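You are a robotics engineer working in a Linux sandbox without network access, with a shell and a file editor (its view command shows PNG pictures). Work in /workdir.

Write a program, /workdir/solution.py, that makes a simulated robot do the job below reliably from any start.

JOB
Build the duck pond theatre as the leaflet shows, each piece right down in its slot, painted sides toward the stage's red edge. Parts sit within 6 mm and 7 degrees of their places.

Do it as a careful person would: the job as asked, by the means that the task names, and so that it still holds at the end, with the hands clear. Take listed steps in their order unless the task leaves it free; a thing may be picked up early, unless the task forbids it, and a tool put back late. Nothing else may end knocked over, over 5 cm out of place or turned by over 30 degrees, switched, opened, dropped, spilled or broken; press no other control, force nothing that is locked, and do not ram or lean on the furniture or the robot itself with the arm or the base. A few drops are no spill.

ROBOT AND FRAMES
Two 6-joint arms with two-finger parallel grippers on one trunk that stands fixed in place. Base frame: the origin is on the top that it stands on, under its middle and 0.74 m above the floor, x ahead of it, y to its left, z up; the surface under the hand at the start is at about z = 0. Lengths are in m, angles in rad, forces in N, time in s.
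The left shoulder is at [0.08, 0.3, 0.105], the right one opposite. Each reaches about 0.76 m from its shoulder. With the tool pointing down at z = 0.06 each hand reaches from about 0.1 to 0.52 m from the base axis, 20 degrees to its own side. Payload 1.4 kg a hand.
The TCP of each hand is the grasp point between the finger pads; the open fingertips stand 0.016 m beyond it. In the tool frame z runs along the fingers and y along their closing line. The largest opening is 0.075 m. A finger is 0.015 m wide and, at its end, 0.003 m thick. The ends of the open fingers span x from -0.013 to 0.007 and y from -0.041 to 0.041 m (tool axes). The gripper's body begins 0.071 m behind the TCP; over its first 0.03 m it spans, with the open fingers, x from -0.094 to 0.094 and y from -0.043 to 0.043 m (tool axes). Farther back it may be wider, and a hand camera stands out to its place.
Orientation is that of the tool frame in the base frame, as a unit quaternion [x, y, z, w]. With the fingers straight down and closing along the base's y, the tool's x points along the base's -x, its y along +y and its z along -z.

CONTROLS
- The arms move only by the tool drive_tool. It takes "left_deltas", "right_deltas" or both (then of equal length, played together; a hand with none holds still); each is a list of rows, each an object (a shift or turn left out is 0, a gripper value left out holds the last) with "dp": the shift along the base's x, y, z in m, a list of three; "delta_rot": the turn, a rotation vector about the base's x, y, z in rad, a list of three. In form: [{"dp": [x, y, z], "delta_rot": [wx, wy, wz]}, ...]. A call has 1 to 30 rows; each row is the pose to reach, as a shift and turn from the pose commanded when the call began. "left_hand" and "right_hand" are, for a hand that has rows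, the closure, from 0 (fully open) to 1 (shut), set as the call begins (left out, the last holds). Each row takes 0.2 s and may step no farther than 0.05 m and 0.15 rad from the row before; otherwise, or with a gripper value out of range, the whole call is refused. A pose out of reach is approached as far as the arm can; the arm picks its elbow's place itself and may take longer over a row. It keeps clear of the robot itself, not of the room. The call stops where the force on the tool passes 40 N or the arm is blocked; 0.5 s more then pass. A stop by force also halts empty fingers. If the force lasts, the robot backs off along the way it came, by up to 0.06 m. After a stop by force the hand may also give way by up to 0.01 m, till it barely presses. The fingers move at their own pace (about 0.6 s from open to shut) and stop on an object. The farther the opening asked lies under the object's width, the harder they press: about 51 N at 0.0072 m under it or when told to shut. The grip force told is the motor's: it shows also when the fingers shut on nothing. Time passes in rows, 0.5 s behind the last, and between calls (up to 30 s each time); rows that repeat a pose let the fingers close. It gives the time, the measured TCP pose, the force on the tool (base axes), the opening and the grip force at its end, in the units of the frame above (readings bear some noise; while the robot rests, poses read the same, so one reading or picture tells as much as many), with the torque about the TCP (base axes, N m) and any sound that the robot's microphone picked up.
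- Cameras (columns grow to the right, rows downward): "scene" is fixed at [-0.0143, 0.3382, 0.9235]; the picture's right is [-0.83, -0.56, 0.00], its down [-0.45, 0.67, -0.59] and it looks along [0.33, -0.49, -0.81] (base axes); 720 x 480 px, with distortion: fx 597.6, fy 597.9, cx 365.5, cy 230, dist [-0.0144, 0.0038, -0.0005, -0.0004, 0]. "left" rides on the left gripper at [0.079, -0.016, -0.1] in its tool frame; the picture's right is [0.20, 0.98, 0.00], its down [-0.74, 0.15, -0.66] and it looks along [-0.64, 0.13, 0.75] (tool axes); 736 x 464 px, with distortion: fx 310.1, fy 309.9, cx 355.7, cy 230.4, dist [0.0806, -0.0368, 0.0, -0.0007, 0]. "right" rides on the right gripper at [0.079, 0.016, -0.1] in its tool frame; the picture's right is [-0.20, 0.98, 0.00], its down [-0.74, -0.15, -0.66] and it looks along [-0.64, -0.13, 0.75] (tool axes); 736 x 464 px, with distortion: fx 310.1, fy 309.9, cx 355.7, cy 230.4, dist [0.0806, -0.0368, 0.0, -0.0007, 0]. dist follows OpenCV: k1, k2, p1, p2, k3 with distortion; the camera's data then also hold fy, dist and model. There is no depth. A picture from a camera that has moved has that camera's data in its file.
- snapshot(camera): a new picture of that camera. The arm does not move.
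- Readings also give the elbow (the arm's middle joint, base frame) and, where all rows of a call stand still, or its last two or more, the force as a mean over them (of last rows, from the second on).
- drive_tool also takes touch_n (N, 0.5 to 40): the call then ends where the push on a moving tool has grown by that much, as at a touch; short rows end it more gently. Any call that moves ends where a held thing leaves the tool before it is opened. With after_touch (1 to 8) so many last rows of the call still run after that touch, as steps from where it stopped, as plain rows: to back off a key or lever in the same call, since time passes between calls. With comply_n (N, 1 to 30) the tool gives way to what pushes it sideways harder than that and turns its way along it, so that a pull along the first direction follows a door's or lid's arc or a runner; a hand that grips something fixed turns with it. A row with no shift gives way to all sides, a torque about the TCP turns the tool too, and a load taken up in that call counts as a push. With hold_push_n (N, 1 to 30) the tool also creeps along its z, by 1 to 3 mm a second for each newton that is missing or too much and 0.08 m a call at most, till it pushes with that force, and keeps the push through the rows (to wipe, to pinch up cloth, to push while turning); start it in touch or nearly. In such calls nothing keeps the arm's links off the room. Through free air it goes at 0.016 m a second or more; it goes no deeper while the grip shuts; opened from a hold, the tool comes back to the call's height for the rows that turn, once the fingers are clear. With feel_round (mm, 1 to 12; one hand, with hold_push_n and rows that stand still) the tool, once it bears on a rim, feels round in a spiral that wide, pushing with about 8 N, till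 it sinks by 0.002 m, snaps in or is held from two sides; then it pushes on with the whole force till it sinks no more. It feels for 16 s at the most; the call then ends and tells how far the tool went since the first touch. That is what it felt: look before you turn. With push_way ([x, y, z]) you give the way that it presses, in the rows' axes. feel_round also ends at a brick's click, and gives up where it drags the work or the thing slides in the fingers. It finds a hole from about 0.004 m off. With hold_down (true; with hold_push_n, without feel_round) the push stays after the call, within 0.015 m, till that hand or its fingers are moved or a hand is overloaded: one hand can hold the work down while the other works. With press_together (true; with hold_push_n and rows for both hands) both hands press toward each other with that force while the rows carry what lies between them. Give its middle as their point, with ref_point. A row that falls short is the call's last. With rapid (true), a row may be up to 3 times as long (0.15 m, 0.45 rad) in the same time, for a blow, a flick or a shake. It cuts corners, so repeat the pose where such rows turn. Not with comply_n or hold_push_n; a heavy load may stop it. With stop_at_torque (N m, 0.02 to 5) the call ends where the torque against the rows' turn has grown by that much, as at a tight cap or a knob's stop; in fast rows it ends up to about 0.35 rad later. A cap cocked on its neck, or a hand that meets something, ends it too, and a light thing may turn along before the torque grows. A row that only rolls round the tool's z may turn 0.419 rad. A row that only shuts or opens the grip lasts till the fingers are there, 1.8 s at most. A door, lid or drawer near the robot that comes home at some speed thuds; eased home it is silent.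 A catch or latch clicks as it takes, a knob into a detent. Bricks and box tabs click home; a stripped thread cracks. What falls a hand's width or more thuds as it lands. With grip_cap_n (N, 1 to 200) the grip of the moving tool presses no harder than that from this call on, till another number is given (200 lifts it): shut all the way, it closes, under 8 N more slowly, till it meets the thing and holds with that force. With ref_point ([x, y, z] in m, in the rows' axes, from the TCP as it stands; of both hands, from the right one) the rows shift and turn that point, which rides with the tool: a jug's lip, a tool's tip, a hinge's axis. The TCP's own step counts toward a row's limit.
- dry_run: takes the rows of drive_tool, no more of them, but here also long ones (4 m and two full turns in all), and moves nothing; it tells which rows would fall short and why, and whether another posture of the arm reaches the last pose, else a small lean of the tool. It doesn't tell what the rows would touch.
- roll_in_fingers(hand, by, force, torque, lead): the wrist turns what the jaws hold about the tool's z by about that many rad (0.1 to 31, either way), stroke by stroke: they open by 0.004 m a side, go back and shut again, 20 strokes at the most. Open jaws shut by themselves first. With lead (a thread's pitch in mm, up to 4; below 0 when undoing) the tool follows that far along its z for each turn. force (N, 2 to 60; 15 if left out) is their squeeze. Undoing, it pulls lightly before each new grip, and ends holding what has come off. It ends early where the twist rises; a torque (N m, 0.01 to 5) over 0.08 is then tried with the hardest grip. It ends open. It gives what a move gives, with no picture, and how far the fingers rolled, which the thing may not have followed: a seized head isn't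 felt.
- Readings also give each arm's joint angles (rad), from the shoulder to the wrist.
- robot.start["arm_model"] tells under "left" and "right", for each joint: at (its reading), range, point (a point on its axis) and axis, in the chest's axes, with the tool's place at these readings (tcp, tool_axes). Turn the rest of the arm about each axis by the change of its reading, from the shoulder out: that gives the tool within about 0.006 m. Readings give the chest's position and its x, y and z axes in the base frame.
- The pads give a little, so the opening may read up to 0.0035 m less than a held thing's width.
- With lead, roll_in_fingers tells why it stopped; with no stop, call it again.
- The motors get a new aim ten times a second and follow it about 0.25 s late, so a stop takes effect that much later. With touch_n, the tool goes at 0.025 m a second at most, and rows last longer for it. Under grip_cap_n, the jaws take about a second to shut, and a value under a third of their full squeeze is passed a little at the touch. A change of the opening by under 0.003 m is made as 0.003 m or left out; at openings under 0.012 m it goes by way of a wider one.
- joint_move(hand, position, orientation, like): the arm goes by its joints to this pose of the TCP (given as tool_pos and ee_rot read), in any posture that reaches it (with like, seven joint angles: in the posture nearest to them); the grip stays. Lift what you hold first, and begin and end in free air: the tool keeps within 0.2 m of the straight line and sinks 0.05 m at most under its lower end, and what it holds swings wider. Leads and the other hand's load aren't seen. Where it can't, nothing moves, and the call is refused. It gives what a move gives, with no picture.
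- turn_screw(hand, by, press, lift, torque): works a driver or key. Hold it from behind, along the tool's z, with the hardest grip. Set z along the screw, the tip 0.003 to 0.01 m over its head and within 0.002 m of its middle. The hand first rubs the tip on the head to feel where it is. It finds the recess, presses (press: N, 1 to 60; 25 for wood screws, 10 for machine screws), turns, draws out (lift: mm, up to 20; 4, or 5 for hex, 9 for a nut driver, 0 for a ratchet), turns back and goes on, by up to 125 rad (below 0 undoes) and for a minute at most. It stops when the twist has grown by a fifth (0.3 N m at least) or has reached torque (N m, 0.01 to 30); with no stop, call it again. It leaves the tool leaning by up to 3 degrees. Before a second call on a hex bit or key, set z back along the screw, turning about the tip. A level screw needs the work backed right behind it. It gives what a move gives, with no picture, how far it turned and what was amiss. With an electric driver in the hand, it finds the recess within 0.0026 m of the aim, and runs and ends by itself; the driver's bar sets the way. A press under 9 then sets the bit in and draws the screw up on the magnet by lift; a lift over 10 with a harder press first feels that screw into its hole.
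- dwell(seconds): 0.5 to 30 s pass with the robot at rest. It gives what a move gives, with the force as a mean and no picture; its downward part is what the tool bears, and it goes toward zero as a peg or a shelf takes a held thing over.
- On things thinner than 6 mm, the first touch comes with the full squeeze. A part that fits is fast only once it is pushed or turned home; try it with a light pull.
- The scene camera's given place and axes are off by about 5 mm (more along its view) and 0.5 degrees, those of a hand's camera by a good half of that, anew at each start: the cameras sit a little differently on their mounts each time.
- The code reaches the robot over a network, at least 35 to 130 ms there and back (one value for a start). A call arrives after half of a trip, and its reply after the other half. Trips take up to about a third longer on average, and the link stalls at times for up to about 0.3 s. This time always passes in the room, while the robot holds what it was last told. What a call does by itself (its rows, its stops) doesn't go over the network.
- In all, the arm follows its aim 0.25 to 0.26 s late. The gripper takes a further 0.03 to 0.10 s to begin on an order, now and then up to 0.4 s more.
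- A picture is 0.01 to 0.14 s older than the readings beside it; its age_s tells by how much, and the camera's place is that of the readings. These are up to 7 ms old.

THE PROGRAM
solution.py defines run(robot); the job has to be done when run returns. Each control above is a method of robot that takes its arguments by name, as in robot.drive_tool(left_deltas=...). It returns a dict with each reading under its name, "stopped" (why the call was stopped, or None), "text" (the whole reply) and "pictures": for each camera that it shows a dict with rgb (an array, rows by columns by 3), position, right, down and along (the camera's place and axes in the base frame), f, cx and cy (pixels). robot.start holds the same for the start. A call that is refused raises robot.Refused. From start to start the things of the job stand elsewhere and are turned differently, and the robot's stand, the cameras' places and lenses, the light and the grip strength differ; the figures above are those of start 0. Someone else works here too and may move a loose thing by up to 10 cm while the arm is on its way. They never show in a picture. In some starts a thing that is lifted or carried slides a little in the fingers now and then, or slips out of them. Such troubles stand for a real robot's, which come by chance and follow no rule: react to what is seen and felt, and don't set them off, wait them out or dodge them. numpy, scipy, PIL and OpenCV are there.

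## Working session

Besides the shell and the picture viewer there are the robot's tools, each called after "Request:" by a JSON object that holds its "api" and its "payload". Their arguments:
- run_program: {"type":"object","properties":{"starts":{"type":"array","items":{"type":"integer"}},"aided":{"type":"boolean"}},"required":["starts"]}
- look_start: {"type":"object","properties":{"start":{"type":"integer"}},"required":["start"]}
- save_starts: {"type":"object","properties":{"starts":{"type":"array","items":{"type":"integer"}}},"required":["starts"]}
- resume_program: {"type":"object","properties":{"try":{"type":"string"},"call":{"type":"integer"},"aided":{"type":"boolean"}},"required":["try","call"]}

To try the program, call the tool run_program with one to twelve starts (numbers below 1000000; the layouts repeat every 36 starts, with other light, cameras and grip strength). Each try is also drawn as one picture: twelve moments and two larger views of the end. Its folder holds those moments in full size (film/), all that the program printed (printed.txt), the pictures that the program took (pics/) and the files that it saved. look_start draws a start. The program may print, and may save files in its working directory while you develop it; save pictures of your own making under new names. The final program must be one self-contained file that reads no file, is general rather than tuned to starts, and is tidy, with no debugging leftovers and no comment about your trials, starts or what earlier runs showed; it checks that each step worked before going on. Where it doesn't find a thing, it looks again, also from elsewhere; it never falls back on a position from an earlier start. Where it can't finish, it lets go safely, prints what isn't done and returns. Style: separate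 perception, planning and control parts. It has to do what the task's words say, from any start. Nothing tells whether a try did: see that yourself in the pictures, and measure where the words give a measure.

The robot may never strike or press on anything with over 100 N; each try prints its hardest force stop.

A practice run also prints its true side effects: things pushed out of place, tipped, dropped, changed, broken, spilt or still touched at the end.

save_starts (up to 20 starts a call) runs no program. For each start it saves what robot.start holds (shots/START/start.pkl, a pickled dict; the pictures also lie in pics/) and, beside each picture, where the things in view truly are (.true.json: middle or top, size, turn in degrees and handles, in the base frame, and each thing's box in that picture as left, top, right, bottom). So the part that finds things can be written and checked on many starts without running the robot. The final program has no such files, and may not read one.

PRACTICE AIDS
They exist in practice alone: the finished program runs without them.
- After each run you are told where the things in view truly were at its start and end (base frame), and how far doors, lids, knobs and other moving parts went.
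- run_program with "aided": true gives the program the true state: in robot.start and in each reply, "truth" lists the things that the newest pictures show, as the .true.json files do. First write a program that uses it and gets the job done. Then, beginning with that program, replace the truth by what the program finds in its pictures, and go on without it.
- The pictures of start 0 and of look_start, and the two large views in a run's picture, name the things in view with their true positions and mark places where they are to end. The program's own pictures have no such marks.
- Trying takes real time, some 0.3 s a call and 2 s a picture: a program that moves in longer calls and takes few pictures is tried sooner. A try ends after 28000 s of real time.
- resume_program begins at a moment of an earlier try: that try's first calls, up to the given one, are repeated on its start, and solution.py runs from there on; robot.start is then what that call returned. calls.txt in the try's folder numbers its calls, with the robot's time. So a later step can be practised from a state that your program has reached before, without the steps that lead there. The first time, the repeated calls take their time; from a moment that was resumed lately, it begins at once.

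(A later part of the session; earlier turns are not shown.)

View /workdir/pics/a.png

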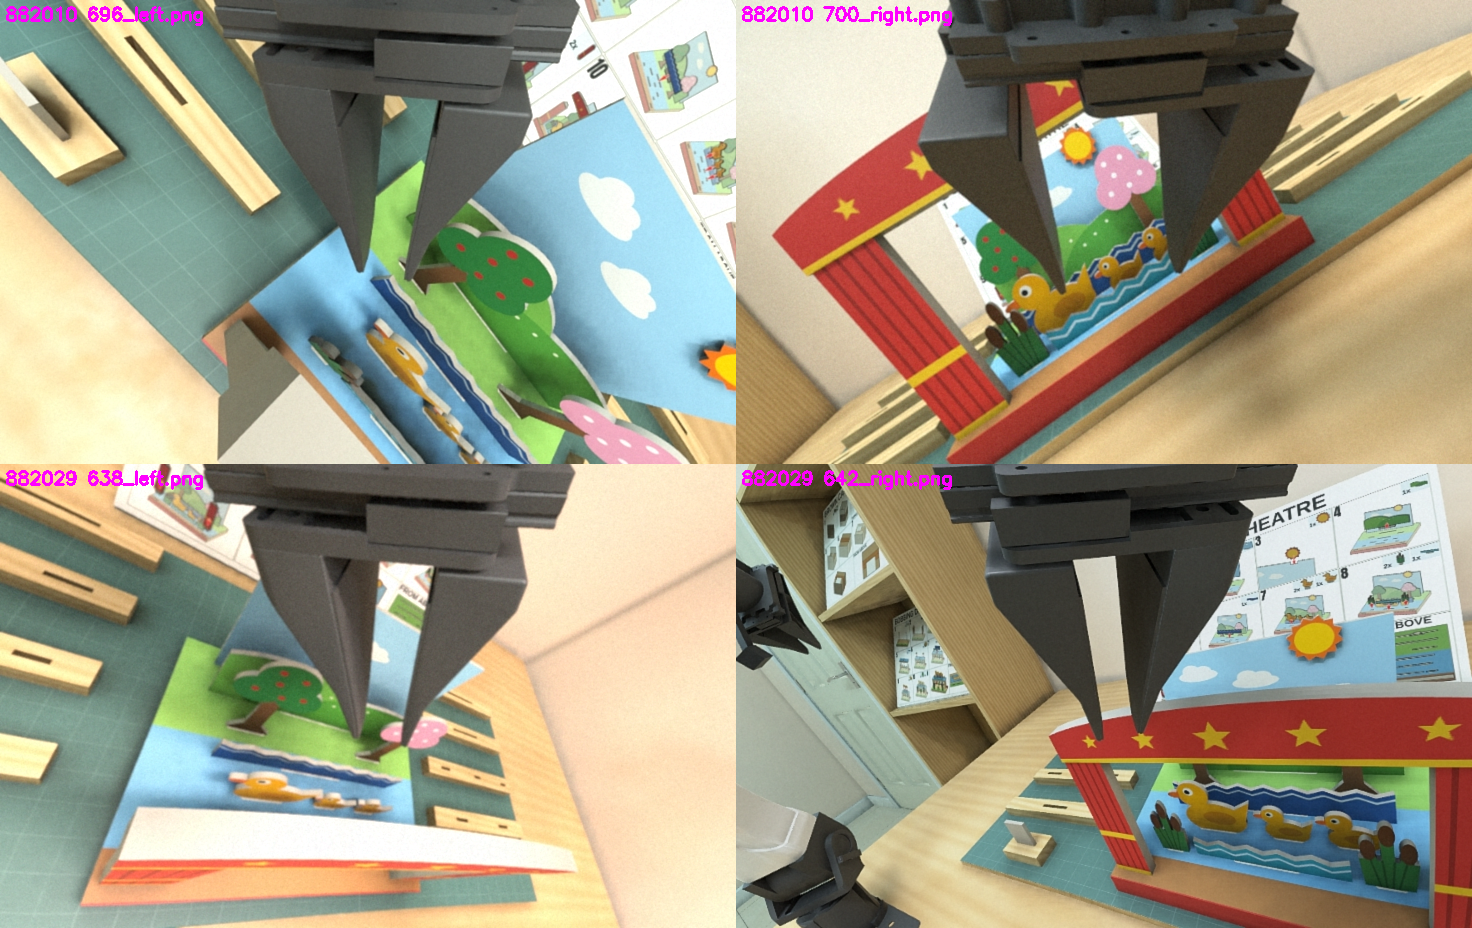

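```bash
cd /workdir; sed -n 1,40p dev/pv.py; d=$(ls -d */*038*/*882010* */*038*882010* 2>/dev/null | head -3); echo "$d"; find . -maxdepth 4 -type d -name "*882010*" | head
```

```text
import cv2,glob,numpy as np,sys
def grid(ims,c):
    while len(ims)%c: ims.append(ims[0]*0)
    return np.vstack([np.hstack(ims[i:i+c]) for i in range(0,len(ims),c)])
def rd(f):
    im=cv2.resize(cv2.imread(f),(736,464))
    if 'scene' not in f: im=np.ascontiguousarray(im[::-1,::-1])
    cv2.putText(im,f.split('/')[1][-6:]+' '+f.split('/')[-1],(5,20),0,0.6,(255,0,255),2); return im
out=sys.argv[1]; ims=[]
for a in sys.argv[3:]:
    d,ns=a.split(':'); fs=sorted(glob.glob(f'runs/{d.replace(".","_start")}/pics/*.png'),key=lambda f:int(f.split('/')[-1].split('_')[0]))
    for n in map(int,ns.split(',')): ims.append(rd(fs[n] if n<0 else [f for f in fs if int(f.split('/')[-1].split('_')[0])>=n][0]))
cv2.imwrite(f'pics/{out}.png',grid(ims,int(sys.argv[2])))
runs/038_start882010
./runs/038_start882010
```

```bash
cd /workdir; ls runs/038_start882010 runs/038_start882010/film; ls runs/038_start882010/pics/*.png | sort -t/ -k4 -n | tail -8; python3 dev/pv.py b 2 038.882010:-6,-5,-4,-3; tail -15 runs/038_start882010/printed.txt
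```

```text
runs/038_start882010:
calls.txt
film
film.png
pics
printed.txt
solution.py

runs/038_start882010/film:
00_0s.png
01_28s.png
02_93s.png
03_175s.png
04_253s.png
05_361s.png
06_512s.png
07_711s.png
08_933s.png
09_1153s.png
10_1360s.png
11_1524s.png
runs/038_start882010/pics/680_left.png
runs/038_start882010/pics/683_left.png
runs/038_start882010/pics/684_right.png
runs/038_start882010/pics/687_right.png
runs/038_start882010/pics/690_left.png
runs/038_start882010/pics/693_right.png
runs/038_start882010/pics/696_left.png
runs/038_start882010/pics/700_right.png
The theatre is built.
```

View /workdir/pics/b.png

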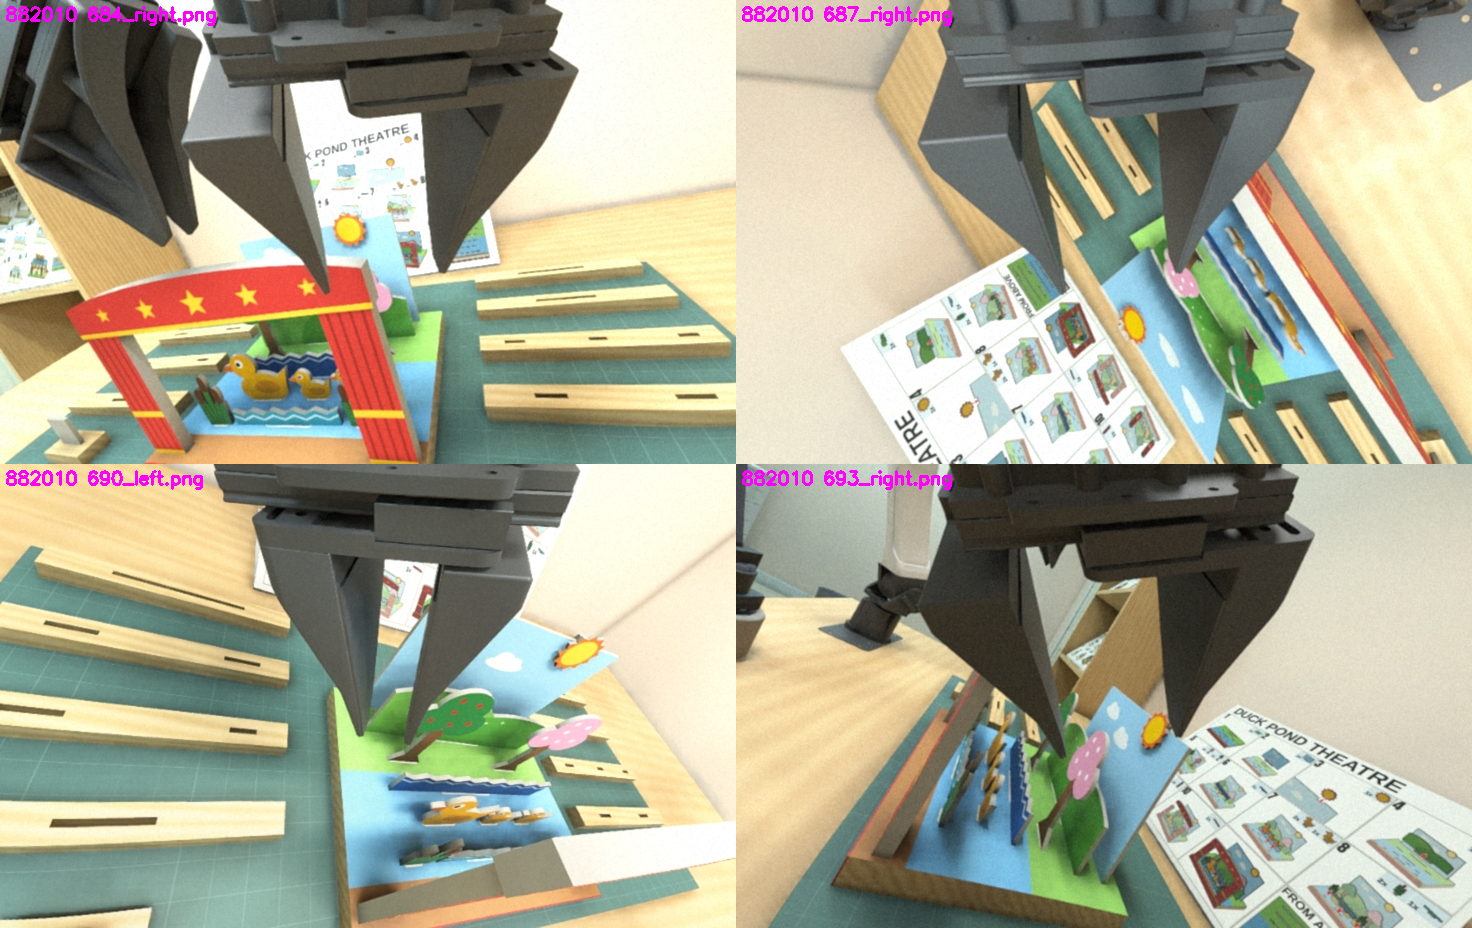

